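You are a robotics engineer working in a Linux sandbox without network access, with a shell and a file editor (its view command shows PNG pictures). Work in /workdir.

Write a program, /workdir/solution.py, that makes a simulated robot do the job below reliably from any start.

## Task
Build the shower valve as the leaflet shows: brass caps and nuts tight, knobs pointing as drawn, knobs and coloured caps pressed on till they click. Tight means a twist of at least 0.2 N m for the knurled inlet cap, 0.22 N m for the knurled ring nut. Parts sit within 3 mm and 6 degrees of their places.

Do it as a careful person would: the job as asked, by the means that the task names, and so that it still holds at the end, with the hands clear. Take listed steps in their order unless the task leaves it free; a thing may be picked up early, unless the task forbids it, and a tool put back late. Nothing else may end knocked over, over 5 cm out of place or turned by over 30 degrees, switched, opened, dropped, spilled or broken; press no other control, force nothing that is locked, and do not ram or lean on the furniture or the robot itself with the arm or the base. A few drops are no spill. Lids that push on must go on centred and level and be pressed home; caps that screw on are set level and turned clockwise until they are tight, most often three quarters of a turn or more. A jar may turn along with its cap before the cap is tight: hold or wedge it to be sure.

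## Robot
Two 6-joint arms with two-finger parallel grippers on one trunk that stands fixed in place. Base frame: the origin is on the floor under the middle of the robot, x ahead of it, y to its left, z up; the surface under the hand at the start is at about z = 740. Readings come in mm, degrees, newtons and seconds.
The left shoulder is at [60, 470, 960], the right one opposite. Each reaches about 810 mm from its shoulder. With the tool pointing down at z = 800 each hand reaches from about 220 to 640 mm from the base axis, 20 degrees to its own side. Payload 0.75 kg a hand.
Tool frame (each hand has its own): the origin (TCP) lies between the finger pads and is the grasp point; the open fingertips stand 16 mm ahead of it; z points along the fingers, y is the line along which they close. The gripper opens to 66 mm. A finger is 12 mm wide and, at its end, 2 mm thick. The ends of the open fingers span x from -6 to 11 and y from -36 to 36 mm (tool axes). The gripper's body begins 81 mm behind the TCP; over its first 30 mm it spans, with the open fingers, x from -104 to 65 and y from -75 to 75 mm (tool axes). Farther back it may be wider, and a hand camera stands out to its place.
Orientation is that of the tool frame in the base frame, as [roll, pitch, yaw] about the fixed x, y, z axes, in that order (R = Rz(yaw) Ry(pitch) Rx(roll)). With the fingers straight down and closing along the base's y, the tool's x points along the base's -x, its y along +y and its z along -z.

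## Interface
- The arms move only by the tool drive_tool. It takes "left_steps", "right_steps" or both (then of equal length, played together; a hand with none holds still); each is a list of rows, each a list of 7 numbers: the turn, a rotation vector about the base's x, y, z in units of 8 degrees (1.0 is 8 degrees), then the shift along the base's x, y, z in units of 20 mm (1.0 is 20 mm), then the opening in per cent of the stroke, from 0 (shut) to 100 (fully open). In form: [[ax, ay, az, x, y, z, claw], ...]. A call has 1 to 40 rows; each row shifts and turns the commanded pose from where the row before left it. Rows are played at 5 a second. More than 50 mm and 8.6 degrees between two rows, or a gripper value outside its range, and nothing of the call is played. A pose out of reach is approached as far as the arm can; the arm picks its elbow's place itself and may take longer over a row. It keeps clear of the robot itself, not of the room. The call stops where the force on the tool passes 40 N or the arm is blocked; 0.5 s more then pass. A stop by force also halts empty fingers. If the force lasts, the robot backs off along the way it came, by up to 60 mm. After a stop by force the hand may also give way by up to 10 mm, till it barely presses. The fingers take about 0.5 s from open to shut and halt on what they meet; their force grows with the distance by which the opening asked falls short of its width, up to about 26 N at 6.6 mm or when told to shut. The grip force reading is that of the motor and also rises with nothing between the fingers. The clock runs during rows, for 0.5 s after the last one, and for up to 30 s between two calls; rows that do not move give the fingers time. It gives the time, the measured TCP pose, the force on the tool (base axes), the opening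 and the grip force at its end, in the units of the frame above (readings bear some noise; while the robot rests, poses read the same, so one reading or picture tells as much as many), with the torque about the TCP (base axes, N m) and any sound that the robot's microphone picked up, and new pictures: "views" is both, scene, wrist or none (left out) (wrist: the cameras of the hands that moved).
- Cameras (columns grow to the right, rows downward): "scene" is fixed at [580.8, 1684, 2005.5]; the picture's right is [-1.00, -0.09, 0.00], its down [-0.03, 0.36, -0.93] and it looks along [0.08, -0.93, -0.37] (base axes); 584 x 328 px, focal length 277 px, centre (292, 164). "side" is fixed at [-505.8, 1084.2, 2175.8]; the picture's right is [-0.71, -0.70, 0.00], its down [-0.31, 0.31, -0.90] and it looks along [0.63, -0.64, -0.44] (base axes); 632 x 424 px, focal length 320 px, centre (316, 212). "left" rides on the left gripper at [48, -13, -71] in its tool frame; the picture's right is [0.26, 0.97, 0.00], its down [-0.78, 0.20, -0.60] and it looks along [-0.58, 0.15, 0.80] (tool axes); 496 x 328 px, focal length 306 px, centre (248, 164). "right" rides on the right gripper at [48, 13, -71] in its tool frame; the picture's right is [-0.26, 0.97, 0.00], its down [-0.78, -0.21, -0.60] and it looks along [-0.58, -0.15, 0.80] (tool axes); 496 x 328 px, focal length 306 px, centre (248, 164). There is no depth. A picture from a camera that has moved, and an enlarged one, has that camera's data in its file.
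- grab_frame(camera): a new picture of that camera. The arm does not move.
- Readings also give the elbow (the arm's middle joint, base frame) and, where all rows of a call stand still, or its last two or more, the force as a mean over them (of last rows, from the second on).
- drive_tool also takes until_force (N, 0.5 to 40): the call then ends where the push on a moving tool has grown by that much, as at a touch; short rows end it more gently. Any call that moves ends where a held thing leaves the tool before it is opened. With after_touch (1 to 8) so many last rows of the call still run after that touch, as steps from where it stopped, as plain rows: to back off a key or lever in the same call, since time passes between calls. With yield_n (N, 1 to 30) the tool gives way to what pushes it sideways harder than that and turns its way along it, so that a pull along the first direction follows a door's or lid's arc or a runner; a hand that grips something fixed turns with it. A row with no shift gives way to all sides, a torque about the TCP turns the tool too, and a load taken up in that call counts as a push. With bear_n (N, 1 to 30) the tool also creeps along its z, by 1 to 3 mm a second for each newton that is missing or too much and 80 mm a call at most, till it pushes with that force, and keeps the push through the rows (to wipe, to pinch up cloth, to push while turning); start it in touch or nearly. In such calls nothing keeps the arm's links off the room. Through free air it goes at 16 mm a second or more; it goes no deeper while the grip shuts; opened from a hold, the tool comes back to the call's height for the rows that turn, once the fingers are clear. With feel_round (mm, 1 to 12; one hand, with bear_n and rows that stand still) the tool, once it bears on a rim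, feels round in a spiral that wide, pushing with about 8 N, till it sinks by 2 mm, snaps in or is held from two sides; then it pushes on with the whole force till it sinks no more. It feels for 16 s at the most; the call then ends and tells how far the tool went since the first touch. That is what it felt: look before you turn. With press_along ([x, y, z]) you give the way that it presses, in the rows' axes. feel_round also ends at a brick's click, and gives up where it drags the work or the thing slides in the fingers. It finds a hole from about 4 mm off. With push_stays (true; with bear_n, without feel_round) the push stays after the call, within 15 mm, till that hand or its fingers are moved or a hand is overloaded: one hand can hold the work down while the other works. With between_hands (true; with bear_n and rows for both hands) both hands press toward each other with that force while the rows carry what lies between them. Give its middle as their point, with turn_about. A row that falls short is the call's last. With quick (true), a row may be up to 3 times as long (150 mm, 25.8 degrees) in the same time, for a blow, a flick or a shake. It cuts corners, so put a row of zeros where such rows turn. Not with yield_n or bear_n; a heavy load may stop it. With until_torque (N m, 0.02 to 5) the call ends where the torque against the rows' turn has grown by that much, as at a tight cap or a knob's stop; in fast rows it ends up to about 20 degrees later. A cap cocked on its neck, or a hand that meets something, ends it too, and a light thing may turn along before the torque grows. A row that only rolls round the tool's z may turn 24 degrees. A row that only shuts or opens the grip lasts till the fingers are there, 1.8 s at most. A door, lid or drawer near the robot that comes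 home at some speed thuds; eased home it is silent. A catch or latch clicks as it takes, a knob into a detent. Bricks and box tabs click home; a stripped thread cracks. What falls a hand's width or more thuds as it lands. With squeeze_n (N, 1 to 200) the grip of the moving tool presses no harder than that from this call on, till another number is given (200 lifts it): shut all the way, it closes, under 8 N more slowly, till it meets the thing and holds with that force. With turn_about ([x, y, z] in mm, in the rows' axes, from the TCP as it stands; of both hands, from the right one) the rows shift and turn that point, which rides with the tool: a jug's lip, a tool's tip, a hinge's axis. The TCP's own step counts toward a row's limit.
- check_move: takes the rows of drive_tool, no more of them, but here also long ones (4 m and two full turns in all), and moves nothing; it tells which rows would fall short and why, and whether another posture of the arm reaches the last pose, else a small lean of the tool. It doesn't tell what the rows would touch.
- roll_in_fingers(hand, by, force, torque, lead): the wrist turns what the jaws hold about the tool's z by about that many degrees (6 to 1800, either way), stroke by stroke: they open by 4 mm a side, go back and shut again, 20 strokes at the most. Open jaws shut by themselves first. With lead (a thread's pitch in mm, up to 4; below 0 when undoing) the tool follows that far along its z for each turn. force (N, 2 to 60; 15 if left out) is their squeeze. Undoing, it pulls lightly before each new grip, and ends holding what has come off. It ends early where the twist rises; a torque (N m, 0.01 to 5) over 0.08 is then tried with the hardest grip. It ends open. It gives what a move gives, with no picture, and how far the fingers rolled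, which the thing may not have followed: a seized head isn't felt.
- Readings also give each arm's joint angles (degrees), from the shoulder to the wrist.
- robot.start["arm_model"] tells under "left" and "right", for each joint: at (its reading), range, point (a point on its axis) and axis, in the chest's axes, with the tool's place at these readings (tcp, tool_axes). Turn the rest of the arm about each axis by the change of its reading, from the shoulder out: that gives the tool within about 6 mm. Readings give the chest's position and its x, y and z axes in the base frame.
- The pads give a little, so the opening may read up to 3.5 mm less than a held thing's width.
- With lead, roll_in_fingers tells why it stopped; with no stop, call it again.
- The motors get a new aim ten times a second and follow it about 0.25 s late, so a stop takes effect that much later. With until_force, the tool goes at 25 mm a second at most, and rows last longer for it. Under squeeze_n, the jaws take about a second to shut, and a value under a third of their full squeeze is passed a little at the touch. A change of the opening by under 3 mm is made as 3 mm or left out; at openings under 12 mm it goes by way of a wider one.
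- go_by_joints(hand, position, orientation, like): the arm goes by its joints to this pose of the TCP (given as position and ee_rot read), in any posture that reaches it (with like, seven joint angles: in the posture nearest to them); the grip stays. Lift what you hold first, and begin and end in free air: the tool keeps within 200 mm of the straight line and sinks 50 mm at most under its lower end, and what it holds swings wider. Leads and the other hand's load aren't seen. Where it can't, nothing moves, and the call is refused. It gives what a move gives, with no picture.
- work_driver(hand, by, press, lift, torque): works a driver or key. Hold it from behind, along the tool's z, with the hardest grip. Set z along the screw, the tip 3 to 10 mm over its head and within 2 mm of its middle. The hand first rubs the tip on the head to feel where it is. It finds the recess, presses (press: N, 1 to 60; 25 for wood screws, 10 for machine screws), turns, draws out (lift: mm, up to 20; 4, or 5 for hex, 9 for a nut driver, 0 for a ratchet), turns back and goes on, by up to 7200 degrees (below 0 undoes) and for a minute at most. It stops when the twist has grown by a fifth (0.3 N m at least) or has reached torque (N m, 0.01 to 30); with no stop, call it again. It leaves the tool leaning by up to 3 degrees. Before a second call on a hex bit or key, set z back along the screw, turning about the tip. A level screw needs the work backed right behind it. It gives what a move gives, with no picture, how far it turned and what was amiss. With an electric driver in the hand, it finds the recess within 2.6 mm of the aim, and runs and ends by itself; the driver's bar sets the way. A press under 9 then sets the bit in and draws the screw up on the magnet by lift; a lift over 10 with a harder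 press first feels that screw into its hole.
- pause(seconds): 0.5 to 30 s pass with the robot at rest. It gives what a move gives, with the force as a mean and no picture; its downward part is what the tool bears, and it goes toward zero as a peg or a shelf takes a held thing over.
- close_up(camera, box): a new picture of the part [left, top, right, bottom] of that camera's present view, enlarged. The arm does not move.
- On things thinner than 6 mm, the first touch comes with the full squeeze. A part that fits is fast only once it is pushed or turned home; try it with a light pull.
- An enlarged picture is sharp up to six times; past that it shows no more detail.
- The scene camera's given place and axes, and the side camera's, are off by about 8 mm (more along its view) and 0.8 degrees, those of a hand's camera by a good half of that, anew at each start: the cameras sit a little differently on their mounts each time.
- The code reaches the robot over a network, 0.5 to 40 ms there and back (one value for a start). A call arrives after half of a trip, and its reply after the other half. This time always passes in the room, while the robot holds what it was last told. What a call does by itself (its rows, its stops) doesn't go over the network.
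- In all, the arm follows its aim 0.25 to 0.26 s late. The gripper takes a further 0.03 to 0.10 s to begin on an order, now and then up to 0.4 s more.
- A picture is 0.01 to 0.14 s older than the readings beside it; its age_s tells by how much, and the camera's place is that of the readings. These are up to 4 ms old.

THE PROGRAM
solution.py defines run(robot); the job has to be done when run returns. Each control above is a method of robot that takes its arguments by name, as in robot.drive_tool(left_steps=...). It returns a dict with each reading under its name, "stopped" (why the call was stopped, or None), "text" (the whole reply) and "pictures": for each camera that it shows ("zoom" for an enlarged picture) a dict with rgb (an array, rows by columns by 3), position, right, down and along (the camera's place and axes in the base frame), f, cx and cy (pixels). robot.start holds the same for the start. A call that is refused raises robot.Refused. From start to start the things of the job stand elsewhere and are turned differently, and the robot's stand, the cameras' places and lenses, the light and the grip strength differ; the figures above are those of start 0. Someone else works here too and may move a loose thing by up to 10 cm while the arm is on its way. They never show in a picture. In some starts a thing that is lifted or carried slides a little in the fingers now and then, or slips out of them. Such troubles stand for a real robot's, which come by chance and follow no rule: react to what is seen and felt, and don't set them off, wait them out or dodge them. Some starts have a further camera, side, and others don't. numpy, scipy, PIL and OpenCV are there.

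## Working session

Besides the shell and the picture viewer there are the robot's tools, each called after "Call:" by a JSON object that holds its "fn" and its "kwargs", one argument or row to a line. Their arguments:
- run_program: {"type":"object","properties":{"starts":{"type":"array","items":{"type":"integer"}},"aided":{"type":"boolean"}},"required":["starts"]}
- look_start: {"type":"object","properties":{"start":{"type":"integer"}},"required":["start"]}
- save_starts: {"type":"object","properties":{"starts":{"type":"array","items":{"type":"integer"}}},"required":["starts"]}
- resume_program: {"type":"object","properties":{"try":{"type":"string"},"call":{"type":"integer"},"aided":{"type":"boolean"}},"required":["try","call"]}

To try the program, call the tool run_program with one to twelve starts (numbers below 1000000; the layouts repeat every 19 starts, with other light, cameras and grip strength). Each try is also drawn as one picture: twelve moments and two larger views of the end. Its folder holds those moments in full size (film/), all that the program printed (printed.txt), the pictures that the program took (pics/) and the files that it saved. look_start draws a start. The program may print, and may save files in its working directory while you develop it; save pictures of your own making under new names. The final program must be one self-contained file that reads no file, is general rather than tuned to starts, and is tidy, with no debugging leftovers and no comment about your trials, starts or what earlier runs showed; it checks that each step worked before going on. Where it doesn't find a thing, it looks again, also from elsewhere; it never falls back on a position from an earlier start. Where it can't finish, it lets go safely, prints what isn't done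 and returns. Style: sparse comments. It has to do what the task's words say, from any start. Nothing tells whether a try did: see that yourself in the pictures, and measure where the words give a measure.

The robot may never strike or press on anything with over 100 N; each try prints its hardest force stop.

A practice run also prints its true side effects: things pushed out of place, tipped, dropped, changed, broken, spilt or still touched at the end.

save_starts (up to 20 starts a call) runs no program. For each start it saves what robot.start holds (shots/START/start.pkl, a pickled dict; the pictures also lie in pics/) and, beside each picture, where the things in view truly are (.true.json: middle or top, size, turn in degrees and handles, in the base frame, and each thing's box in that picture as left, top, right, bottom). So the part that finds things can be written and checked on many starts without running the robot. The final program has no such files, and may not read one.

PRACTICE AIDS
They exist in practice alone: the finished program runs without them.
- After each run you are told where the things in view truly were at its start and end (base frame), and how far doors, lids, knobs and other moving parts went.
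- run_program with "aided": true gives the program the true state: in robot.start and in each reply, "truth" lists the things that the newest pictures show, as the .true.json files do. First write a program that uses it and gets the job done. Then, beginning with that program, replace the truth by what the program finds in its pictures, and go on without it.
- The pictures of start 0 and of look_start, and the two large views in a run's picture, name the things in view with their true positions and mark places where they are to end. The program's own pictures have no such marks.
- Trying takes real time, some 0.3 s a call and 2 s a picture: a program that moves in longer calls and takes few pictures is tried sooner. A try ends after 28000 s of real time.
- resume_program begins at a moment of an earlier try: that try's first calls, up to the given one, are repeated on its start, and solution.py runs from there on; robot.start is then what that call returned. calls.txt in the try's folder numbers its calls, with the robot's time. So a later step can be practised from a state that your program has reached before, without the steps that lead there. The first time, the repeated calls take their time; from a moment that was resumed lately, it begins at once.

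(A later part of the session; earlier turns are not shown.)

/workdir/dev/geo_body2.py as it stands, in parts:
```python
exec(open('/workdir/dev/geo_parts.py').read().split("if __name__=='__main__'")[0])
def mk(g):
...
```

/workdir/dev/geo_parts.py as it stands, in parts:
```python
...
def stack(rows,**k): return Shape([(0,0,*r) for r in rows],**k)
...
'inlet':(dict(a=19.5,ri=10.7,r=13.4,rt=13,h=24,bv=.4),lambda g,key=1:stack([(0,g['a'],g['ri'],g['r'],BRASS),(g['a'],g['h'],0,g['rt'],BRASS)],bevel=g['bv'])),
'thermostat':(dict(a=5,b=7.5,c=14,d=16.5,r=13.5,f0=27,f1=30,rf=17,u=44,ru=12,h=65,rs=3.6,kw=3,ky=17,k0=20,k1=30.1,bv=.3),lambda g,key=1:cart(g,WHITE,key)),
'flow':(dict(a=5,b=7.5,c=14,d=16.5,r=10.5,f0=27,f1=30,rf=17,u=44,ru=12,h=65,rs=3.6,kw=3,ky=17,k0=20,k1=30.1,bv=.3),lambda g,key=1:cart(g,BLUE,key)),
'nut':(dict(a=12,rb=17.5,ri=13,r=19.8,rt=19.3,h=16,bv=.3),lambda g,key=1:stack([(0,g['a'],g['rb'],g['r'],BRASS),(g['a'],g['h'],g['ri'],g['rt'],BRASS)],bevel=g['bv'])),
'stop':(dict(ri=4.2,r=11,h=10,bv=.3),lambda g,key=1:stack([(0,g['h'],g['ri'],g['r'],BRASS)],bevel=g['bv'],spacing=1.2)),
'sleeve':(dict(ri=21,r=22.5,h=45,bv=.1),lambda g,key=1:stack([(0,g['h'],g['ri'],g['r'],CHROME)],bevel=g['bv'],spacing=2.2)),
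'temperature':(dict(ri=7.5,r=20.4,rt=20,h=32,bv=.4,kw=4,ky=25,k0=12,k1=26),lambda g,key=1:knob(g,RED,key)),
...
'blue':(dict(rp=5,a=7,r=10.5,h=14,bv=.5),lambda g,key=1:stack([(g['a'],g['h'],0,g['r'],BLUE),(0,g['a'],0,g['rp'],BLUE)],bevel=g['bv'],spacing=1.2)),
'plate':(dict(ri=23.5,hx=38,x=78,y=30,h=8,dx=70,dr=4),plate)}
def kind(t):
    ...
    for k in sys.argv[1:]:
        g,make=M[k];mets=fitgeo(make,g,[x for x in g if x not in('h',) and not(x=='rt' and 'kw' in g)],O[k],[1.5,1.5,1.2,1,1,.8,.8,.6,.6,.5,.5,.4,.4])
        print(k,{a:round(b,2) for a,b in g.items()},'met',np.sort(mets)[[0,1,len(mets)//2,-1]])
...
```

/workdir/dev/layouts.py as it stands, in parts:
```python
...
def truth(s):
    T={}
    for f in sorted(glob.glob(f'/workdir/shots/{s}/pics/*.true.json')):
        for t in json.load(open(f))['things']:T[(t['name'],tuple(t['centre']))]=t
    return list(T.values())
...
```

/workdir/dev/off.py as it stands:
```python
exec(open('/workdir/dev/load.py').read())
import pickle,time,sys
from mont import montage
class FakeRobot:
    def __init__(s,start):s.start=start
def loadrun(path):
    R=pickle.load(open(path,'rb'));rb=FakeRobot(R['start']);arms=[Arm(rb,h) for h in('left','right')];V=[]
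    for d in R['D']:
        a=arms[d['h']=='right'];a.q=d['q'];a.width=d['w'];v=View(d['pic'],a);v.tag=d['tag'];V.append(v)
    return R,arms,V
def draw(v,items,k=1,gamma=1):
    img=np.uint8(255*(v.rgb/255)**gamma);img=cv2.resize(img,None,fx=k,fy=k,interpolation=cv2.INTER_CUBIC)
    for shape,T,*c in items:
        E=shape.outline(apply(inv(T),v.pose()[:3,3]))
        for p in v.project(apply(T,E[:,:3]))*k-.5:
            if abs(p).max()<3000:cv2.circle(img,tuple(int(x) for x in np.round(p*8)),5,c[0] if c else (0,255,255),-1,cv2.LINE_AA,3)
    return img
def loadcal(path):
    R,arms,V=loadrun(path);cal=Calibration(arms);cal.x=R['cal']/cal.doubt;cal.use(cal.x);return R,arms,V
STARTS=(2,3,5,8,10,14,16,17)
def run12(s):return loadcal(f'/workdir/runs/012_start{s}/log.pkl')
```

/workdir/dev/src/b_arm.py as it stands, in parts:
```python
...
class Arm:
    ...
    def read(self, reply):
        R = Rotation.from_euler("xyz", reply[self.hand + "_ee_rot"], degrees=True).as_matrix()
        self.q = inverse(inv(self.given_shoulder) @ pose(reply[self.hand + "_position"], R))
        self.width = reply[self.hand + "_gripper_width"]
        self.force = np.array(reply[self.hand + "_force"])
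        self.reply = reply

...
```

View /tmp/m.png

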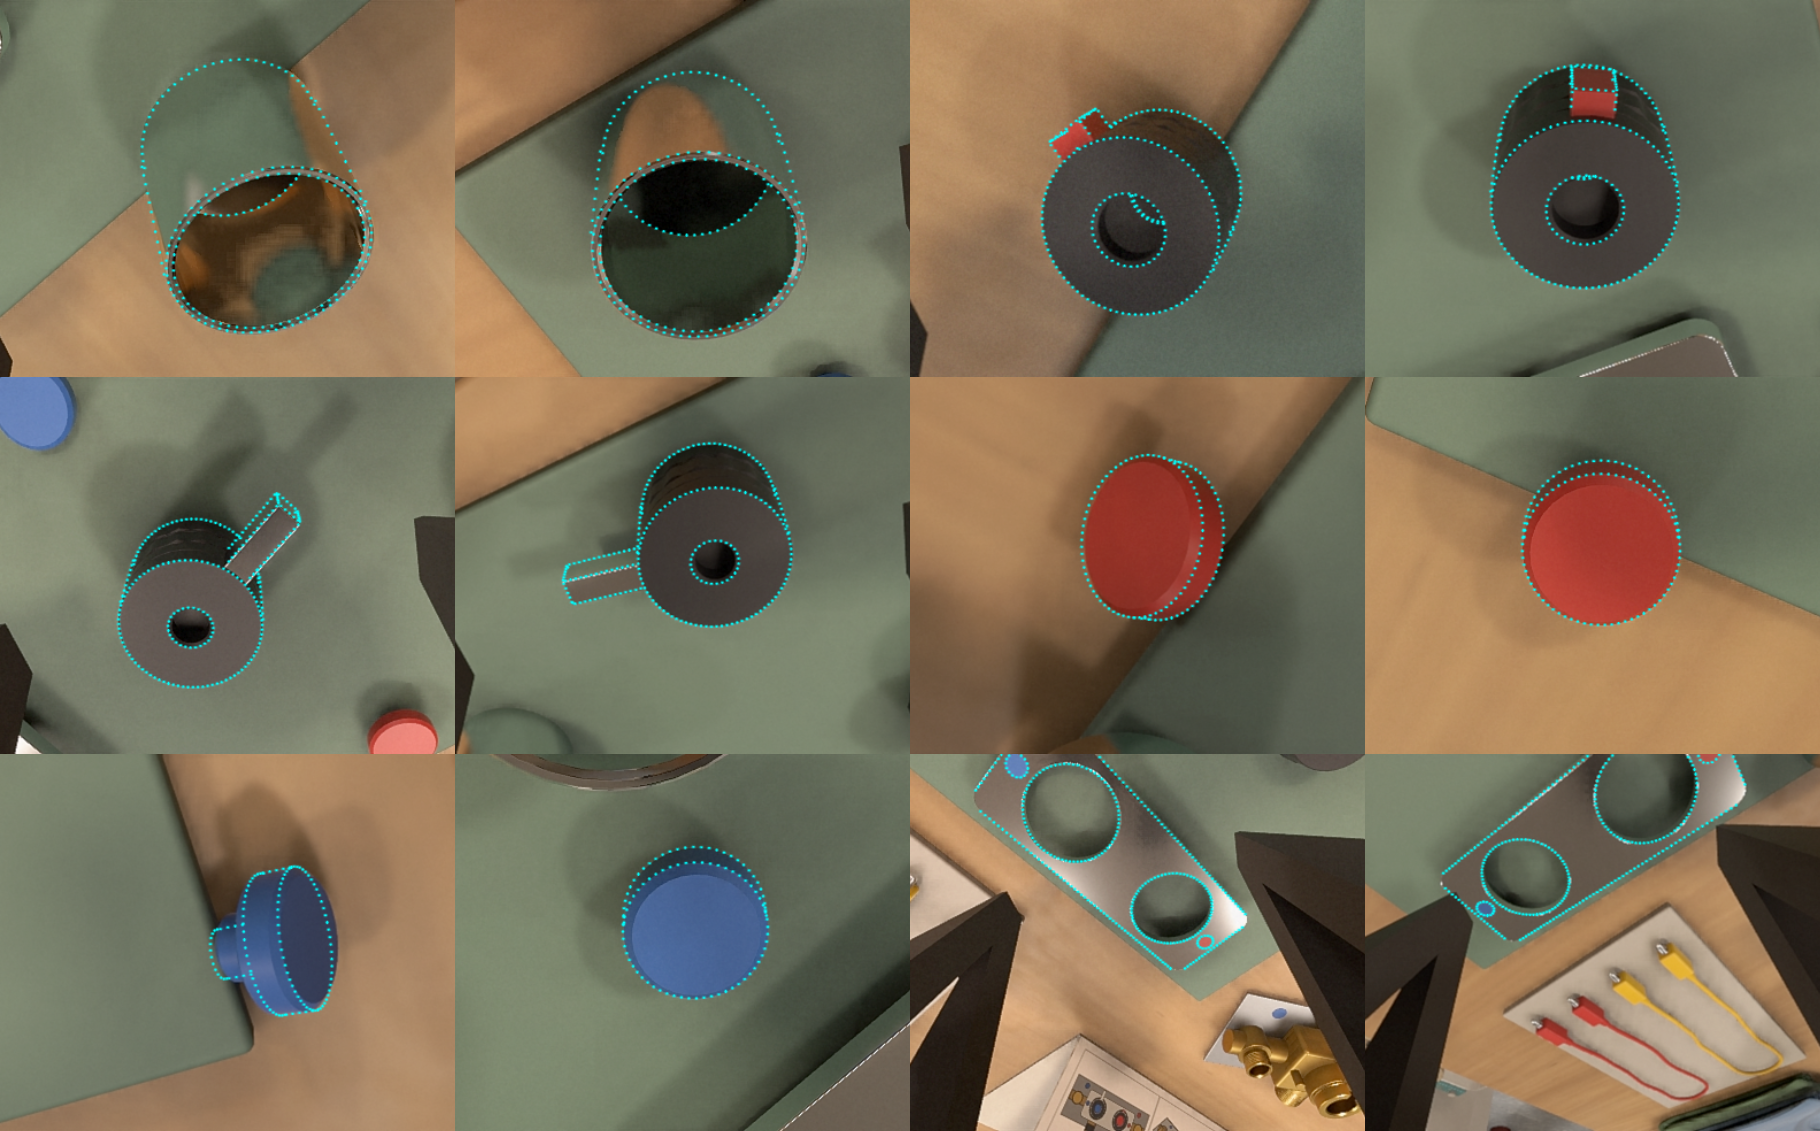

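```bash
cd /workdir/dev; cat layouts.py; python3 layouts.py 2>&1 | head -60; ls /workdir /workdir/shots | head -50; cat /workdir/runs/012_start2/printed.txt; ls /workdir/runs/012_start2
```

```text
import json,glob,numpy as np,cv2
def truth(s):
    T={}
    for f in sorted(glob.glob(f'/workdir/shots/{s}/pics/*.true.json')):
        for t in json.load(open(f))['things']:T[(t['name'],tuple(t['centre']))]=t
    return list(T.values())
if __name__=='__main__':
    ims=[]
    for s in range(19):
        im=np.full((250,470,3),255,np.uint8);P=lambda x,y:(int(235-y*.37),int(250-(x-120)*.37))
        for y in(470,-470):cv2.circle(im,P(60,y),int(570*.37),(200,200,255),1)
        for t in sorted(truth(s),key=lambda t:-t['size'][0]):
            c=t['centre'];a=np.radians(t['yaw']);u=np.array([np.cos(a),np.sin(a)])*t['size'][0]/2;v=np.array([-np.sin(a),np.cos(a)])*t['size'][1]/2
            col=(0,150,200) if 'body' in t['name'] else (0,160,0) if 'board' in t['name'] else (0,0,255) if t['tilt']>45 else (255,0,0) if t['tilt']>5 else (0,0,0)
            cv2.polylines(im,[np.array([P(*(c[:2]+i*u+j*v)) for i,j in((1,1),(1,-1),(-1,-1),(-1,1))])],True,col)
        cv2.putText(im,str(s),(5,15),0,.6,(0,0,0));cv2.rectangle(im,(0,0),(469,249),(0,0,0));ims.append(im)
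    ims.append(ims[0]*0)
    cv2.imwrite('/tmp/m.png',np.vstack([np.hstack(ims[i:i+4]) for i in range(0,20,4)]))
/workdir:
dev
pics
runs
shots
solution.py
start0

/workdir/shots:
0
1
10
11
12
13
14
15
16
17
18
2
3
4
5
6
7
8
9
chi 9 33 [492.98  44.94 770.  ] -58.515978872435994 real 129
cal.txt
calls.txt
film
film.png
log.pkl
pics
printed.txt
solution.py
```

View /tmp/m.png

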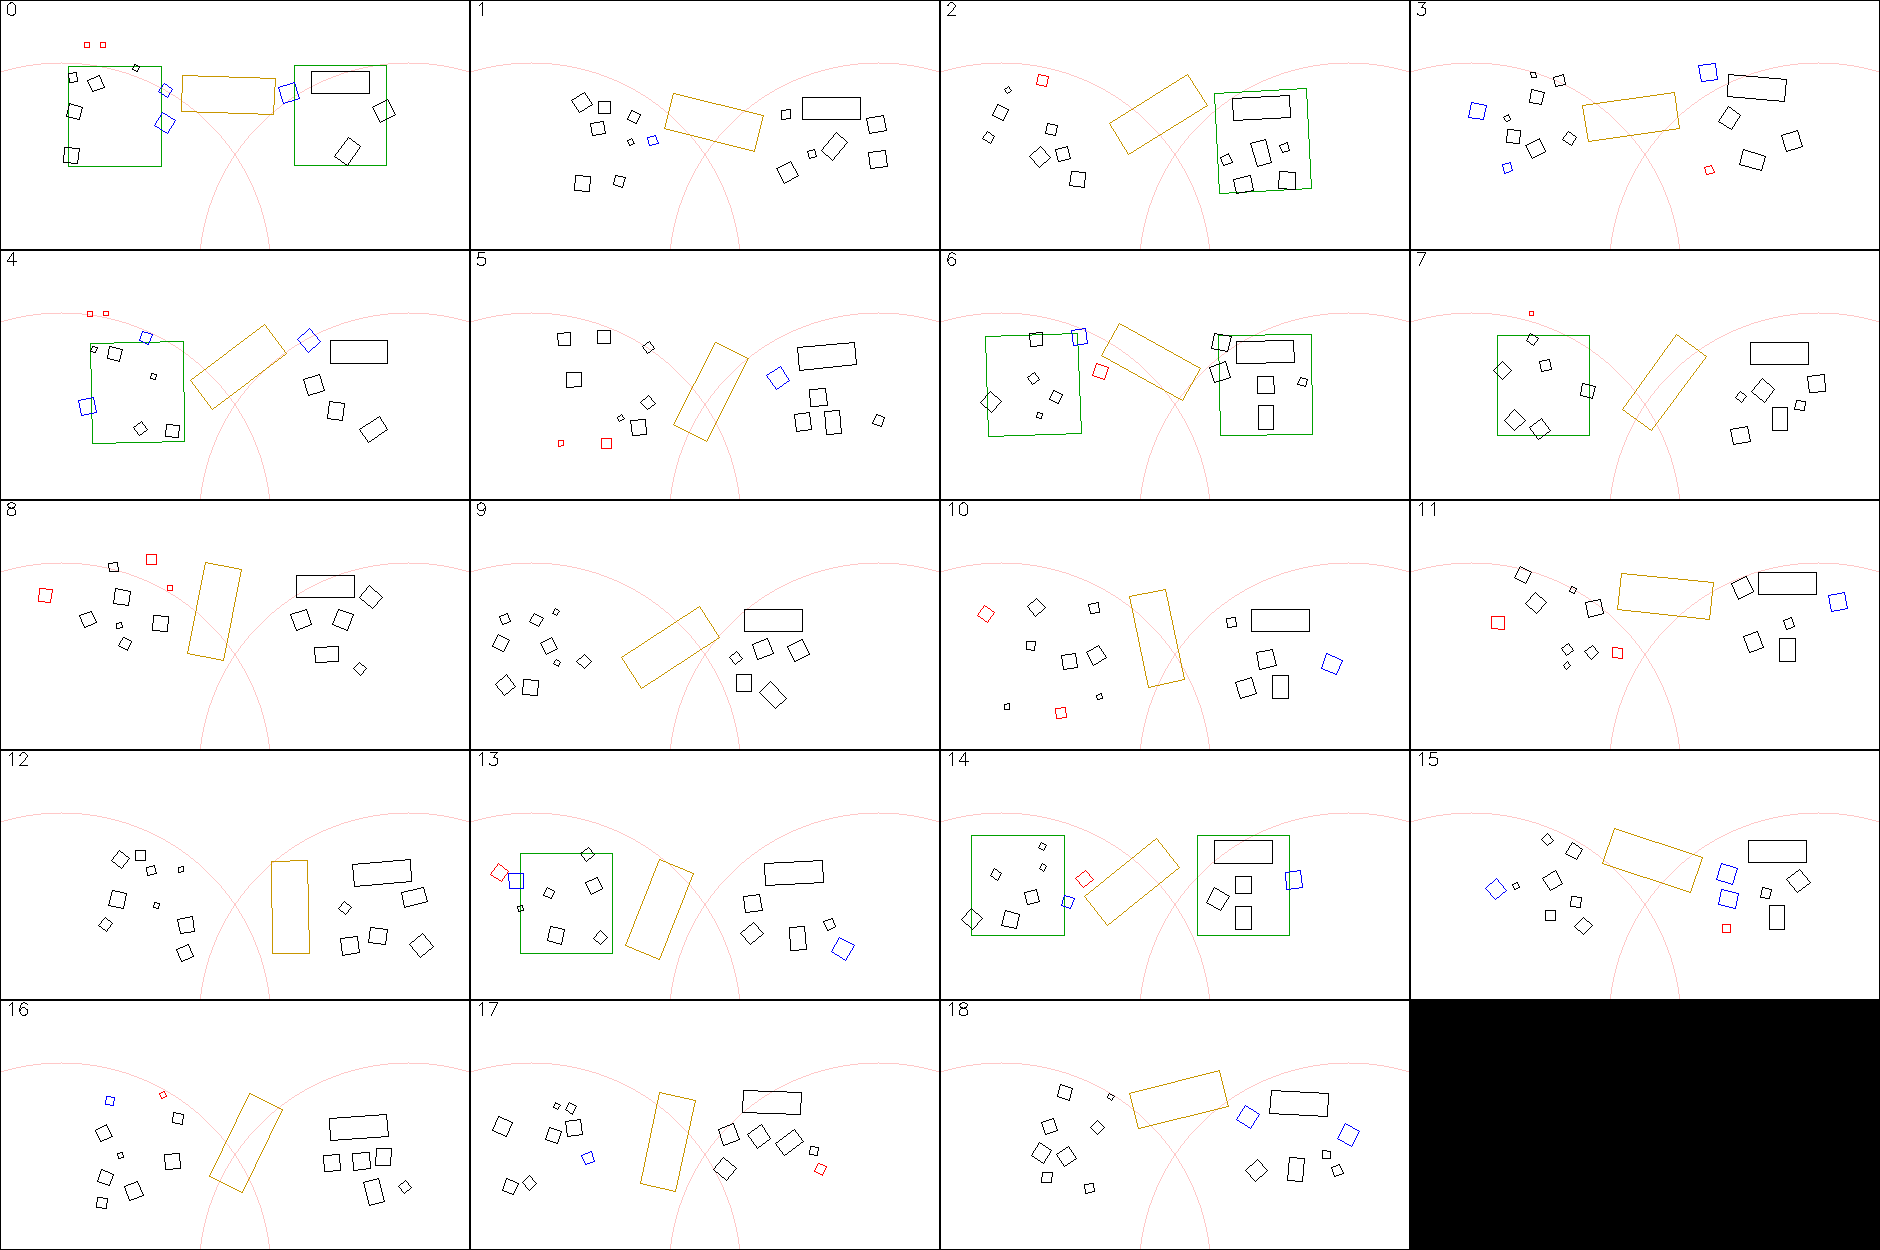

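```bash
cd /workdir/dev; python3 - <<'E'
from layouts import *
for s in range(19):
    T=truth(s);b=[t for t in T if 'body' in t['name']][0];c=np.array(b['centre']);a=np.radians(b['yaw']);u=np.array([np.cos(a),np.sin(a)]);v=np.array([-u[1],u[0]])
    o=c[:2]-5*v
    print(s,c[:2],b['yaw'],'L',[int(np.linalg.norm(o+k*u-(60,470))) for k in(-102,-38,38,102)],'R',[int(np.linalg.norm(o+k*u-(60,-470))) for k in(-102,-38,38,102)],[(t['centre'][:2]) for t in T if 'board' in t['name']], len(T))
E
```

```text
0 [539.  18.] -92.0 L [592, 630, 680, 726] R [759, 709, 652, 608] [[480.0, 325.0], [483.0, -285.0]] 16
1 [465. -25.] 76.0 L [708, 666, 621, 588] R [516, 571, 637, 695] [] 16
2 [487.  45.] -58.0 L [502, 564, 638, 701] R [703, 677, 653, 639] [[414.0, -238.0]] 16
3 [480.  37.] -82.0 L [520, 569, 631, 685] R [727, 681, 629, 590] [] 16
4 [480.  -9.] 127.0 L [739, 675, 599, 535] R [618, 622, 636, 654] [[410.0, 263.0]] 16
5 [413. -16.] -27.0 L [514, 569, 636, 695] R [559, 564, 578, 598] [] 16
6 [493.  65.] -119.0 L [571, 579, 598, 620] R [788, 724, 649, 587] [[430.0, 383.0], [431.0, -245.0]] 16
7 [437. -52.] -36.0 L [549, 609, 681, 742] R [556, 555, 563, 577] [[430.0, 275.0]] 16
8 [494.  55.] 169.0 L [686, 630, 566, 514] R [739, 704, 668, 643] [] 16
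9 [397.  93.] -57.0 L [404, 467, 542, 606] R [702, 669, 635, 613] [] 16
10 [422.  48.] -168.0 L [607, 570, 534, 510] R [712, 663, 608, 565] [] 16
11 [536. -55.] 84.0 L [783, 738, 687, 649] R [564, 607, 663, 712] [] 16
12 [ 371. -149.] -179.0 L [738, 705, 672, 650] R [527, 477, 424, 385] [] 16
13 [365. 123.] 158.0 L [553, 494, 425, 370] R [688, 676, 669, 670] [[380.0, 375.0]] 16
14 [439. 117.] 129.0 L [619, 556, 481, 418] R [678, 692, 716, 741] [[430.0, 425.0], [430.0, -185.0]] 16
15 [497. -20.] -108.0 L [606, 633, 672, 709] R [718, 659, 591, 535] [] 16
16 [410. -30.] -26.0 L [526, 579, 646, 703] R [544, 550, 566, 588] [] 16
17 [412. 101.] 168.0 L [594, 539, 476, 426] R [716, 689, 663, 648] [] 16
18 [526. -10.] -76.0 L [580, 633, 699, 756] R [708, 670, 631, 604] [] 16
```

```bash
cd /workdir/dev; export OPENBLAS_NUM_THREADS=1; python3 - <<'E'
s=open('geo_parts.py').read()
import re
a=s.index("'nut':(");b=s.index("'sleeve':(")
s=s[:a]+"""'nut':(dict(ri=13.1,r=20,rt=19.3,h=16),lambda g,key=1:stack([(0,12.5,17.5,g['r'],BRASS),(12.5,15.3,g['ri'],g['r'],BRASS),(15.3,16,g['ri']+.3,g['rt'],BRASS)],bevel=0)),
'stop':(dict(ri=4.2,rc=5.3,r=11.4,rt=10.7,h=10),lambda g,key=1:stack([(0,9.2,g['ri'],g['r'],BRASS),(9.2,10,g['rc'],g['rt'],BRASS)],bevel=0,spacing=1.2)),
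"""+s[b:]
a=s.index("'red':(");b=s.index("'plate':(")
s=s[:a]+"""'red':(dict(rp=4.9,a=8.6,r=12.5,rt=11.5,h=14),lambda g,key=1:stack([(g['a'],13,0,g['r'],RED),(13,14,0,g['rt'],RED),(0,g['a'],0,g['rp'],RED)],bevel=0,spacing=1.2)),
'blue':(dict(rp=3.7,a=8.6,r=10.5,rt=9.5,h=14),lambda g,key=1:stack([(g['a'],13,0,g['r'],BLUE),(13,14,0,g['rt'],BLUE),(0,g['a'],0,g['rp'],BLUE)],bevel=0,spacing=1.2)),
"""+s[b:]
s=s.replace("dict(a=5,b=7.5,c=14,d=16.5,r=13.5,f0=27,f1=30,rf=17,u=44,ru=12,h=65,rs=3.6,kw=3,ky=17,k0=20,k1=30.1,bv=.3)","dict(a=4.6,b=6.5,c=14.6,d=16.5,r=13.87,f0=25.9,f1=28.2,rf=17,u=42.7,ru=12.5,h=65,rs=3.8,kw=3,ky=16.9,k0=20,k1=28.4,bv=.3)")
s=s.replace("dict(a=5,b=7.5,c=14,d=16.5,r=10.5,f0=27,f1=30,rf=17,u=44,ru=12,h=65,rs=3.6,kw=3,ky=17,k0=20,k1=30.1,bv=.3)","dict(a=4.6,b=6.5,c=14.6,d=16.5,r=11,f0=25.9,f1=28.2,rf=17,u=42.7,ru=12.5,h=65,rs=3.8,kw=3,ky=16.9,k0=20,k1=28.4,bv=.3)")
s=s.replace("x not in('h',)","x not in('h','k1')")
open('geo_parts.py','w').write(s)
E
time python3 geo_parts.py nut stop red blue thermostat flow
```

```text
nut {'ri': 12.75, 'r': 19.36, 'rt': 19.33, 'h': 16} met [0.27 0.28 0.37 0.43]
   z err [1.9 2.  1.8 0.9 2.3 0.3 1.  1.5 1.5 1.8 2.  1.1 2.2 2.4 1.9] tilt [1. 1. 1. 0. 1. 1. 1. 2. 0. 1. 1. 1. 1. 1. 0.]
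stop {'ri': 4.51, 'rc': 4.52, 'r': 11.46, 'rt': 10.87, 'h': 10} met [0.32 0.35 0.37 0.43]
   z err [1.6 0.8 0.8 1.8 1.6 0.1] tilt [2. 3. 3. 3. 3. 4.]
red {'rp': 5.16, 'a': 7.95, 'r': 12.27, 'rt': 12.5, 'h': 14} met [0.35 0.39 0.53 0.72]
   z err [0.3 0.2 0.1 0.6] tilt [1. 1. 0. 1.]
blue {'rp': 3.28, 'a': 7.71, 'r': 10.51, 'rt': 10.18, 'h': 14} met [0.29 0.43 0.49 0.54]
   z err [1.3 1.4 1.3 0.9 0.1] tilt [1. 1. 2. 0. 1.]
thermostat {'a': 3.54, 'b': 3.75, 'c': 16.42, 'd': 16.52, 'r': 13.92, 'f0': 27.75, 'f1': 28.46, 'rf': 17.14, 'u': 42.78, 'ru': 12.54, 'h': 65, 'rs': 3.86, 'kw': 3.02, 'ky': 16.95, 'k0': 21.19, 'k1': 28.4, 'bv': 0.08} met [0.01 0.41 0.56 0.59]
   z err [1.1 0.8 1.7 0.6 0.7 0.2 0.3 0.2] tilt [1. 0. 1. 0. 1. 0. 3. 0.]
flow {'a': 3.96, 'b': 5.88, 'c': 13.88, 'd': 15.85, 'r': 10.79, 'f0': 25.39, 'f1': 27.9, 'rf': 17.06, 'u': 42.37, 'ru': 12.48, 'h': 65, 'rs': 3.83, 'kw': 3.06, 'ky': 16.95, 'k0': 20.45, 'k1': 28.4, 'bv': 0.04} met [0.18 0.22 0.44 0.52]
   z err [1.3 0.4 1.  1.1 1.5] tilt [1. 0. 0. 1. 1.]
real	0m24.177s
user	0m23.754s
sys	0m0.606s
```

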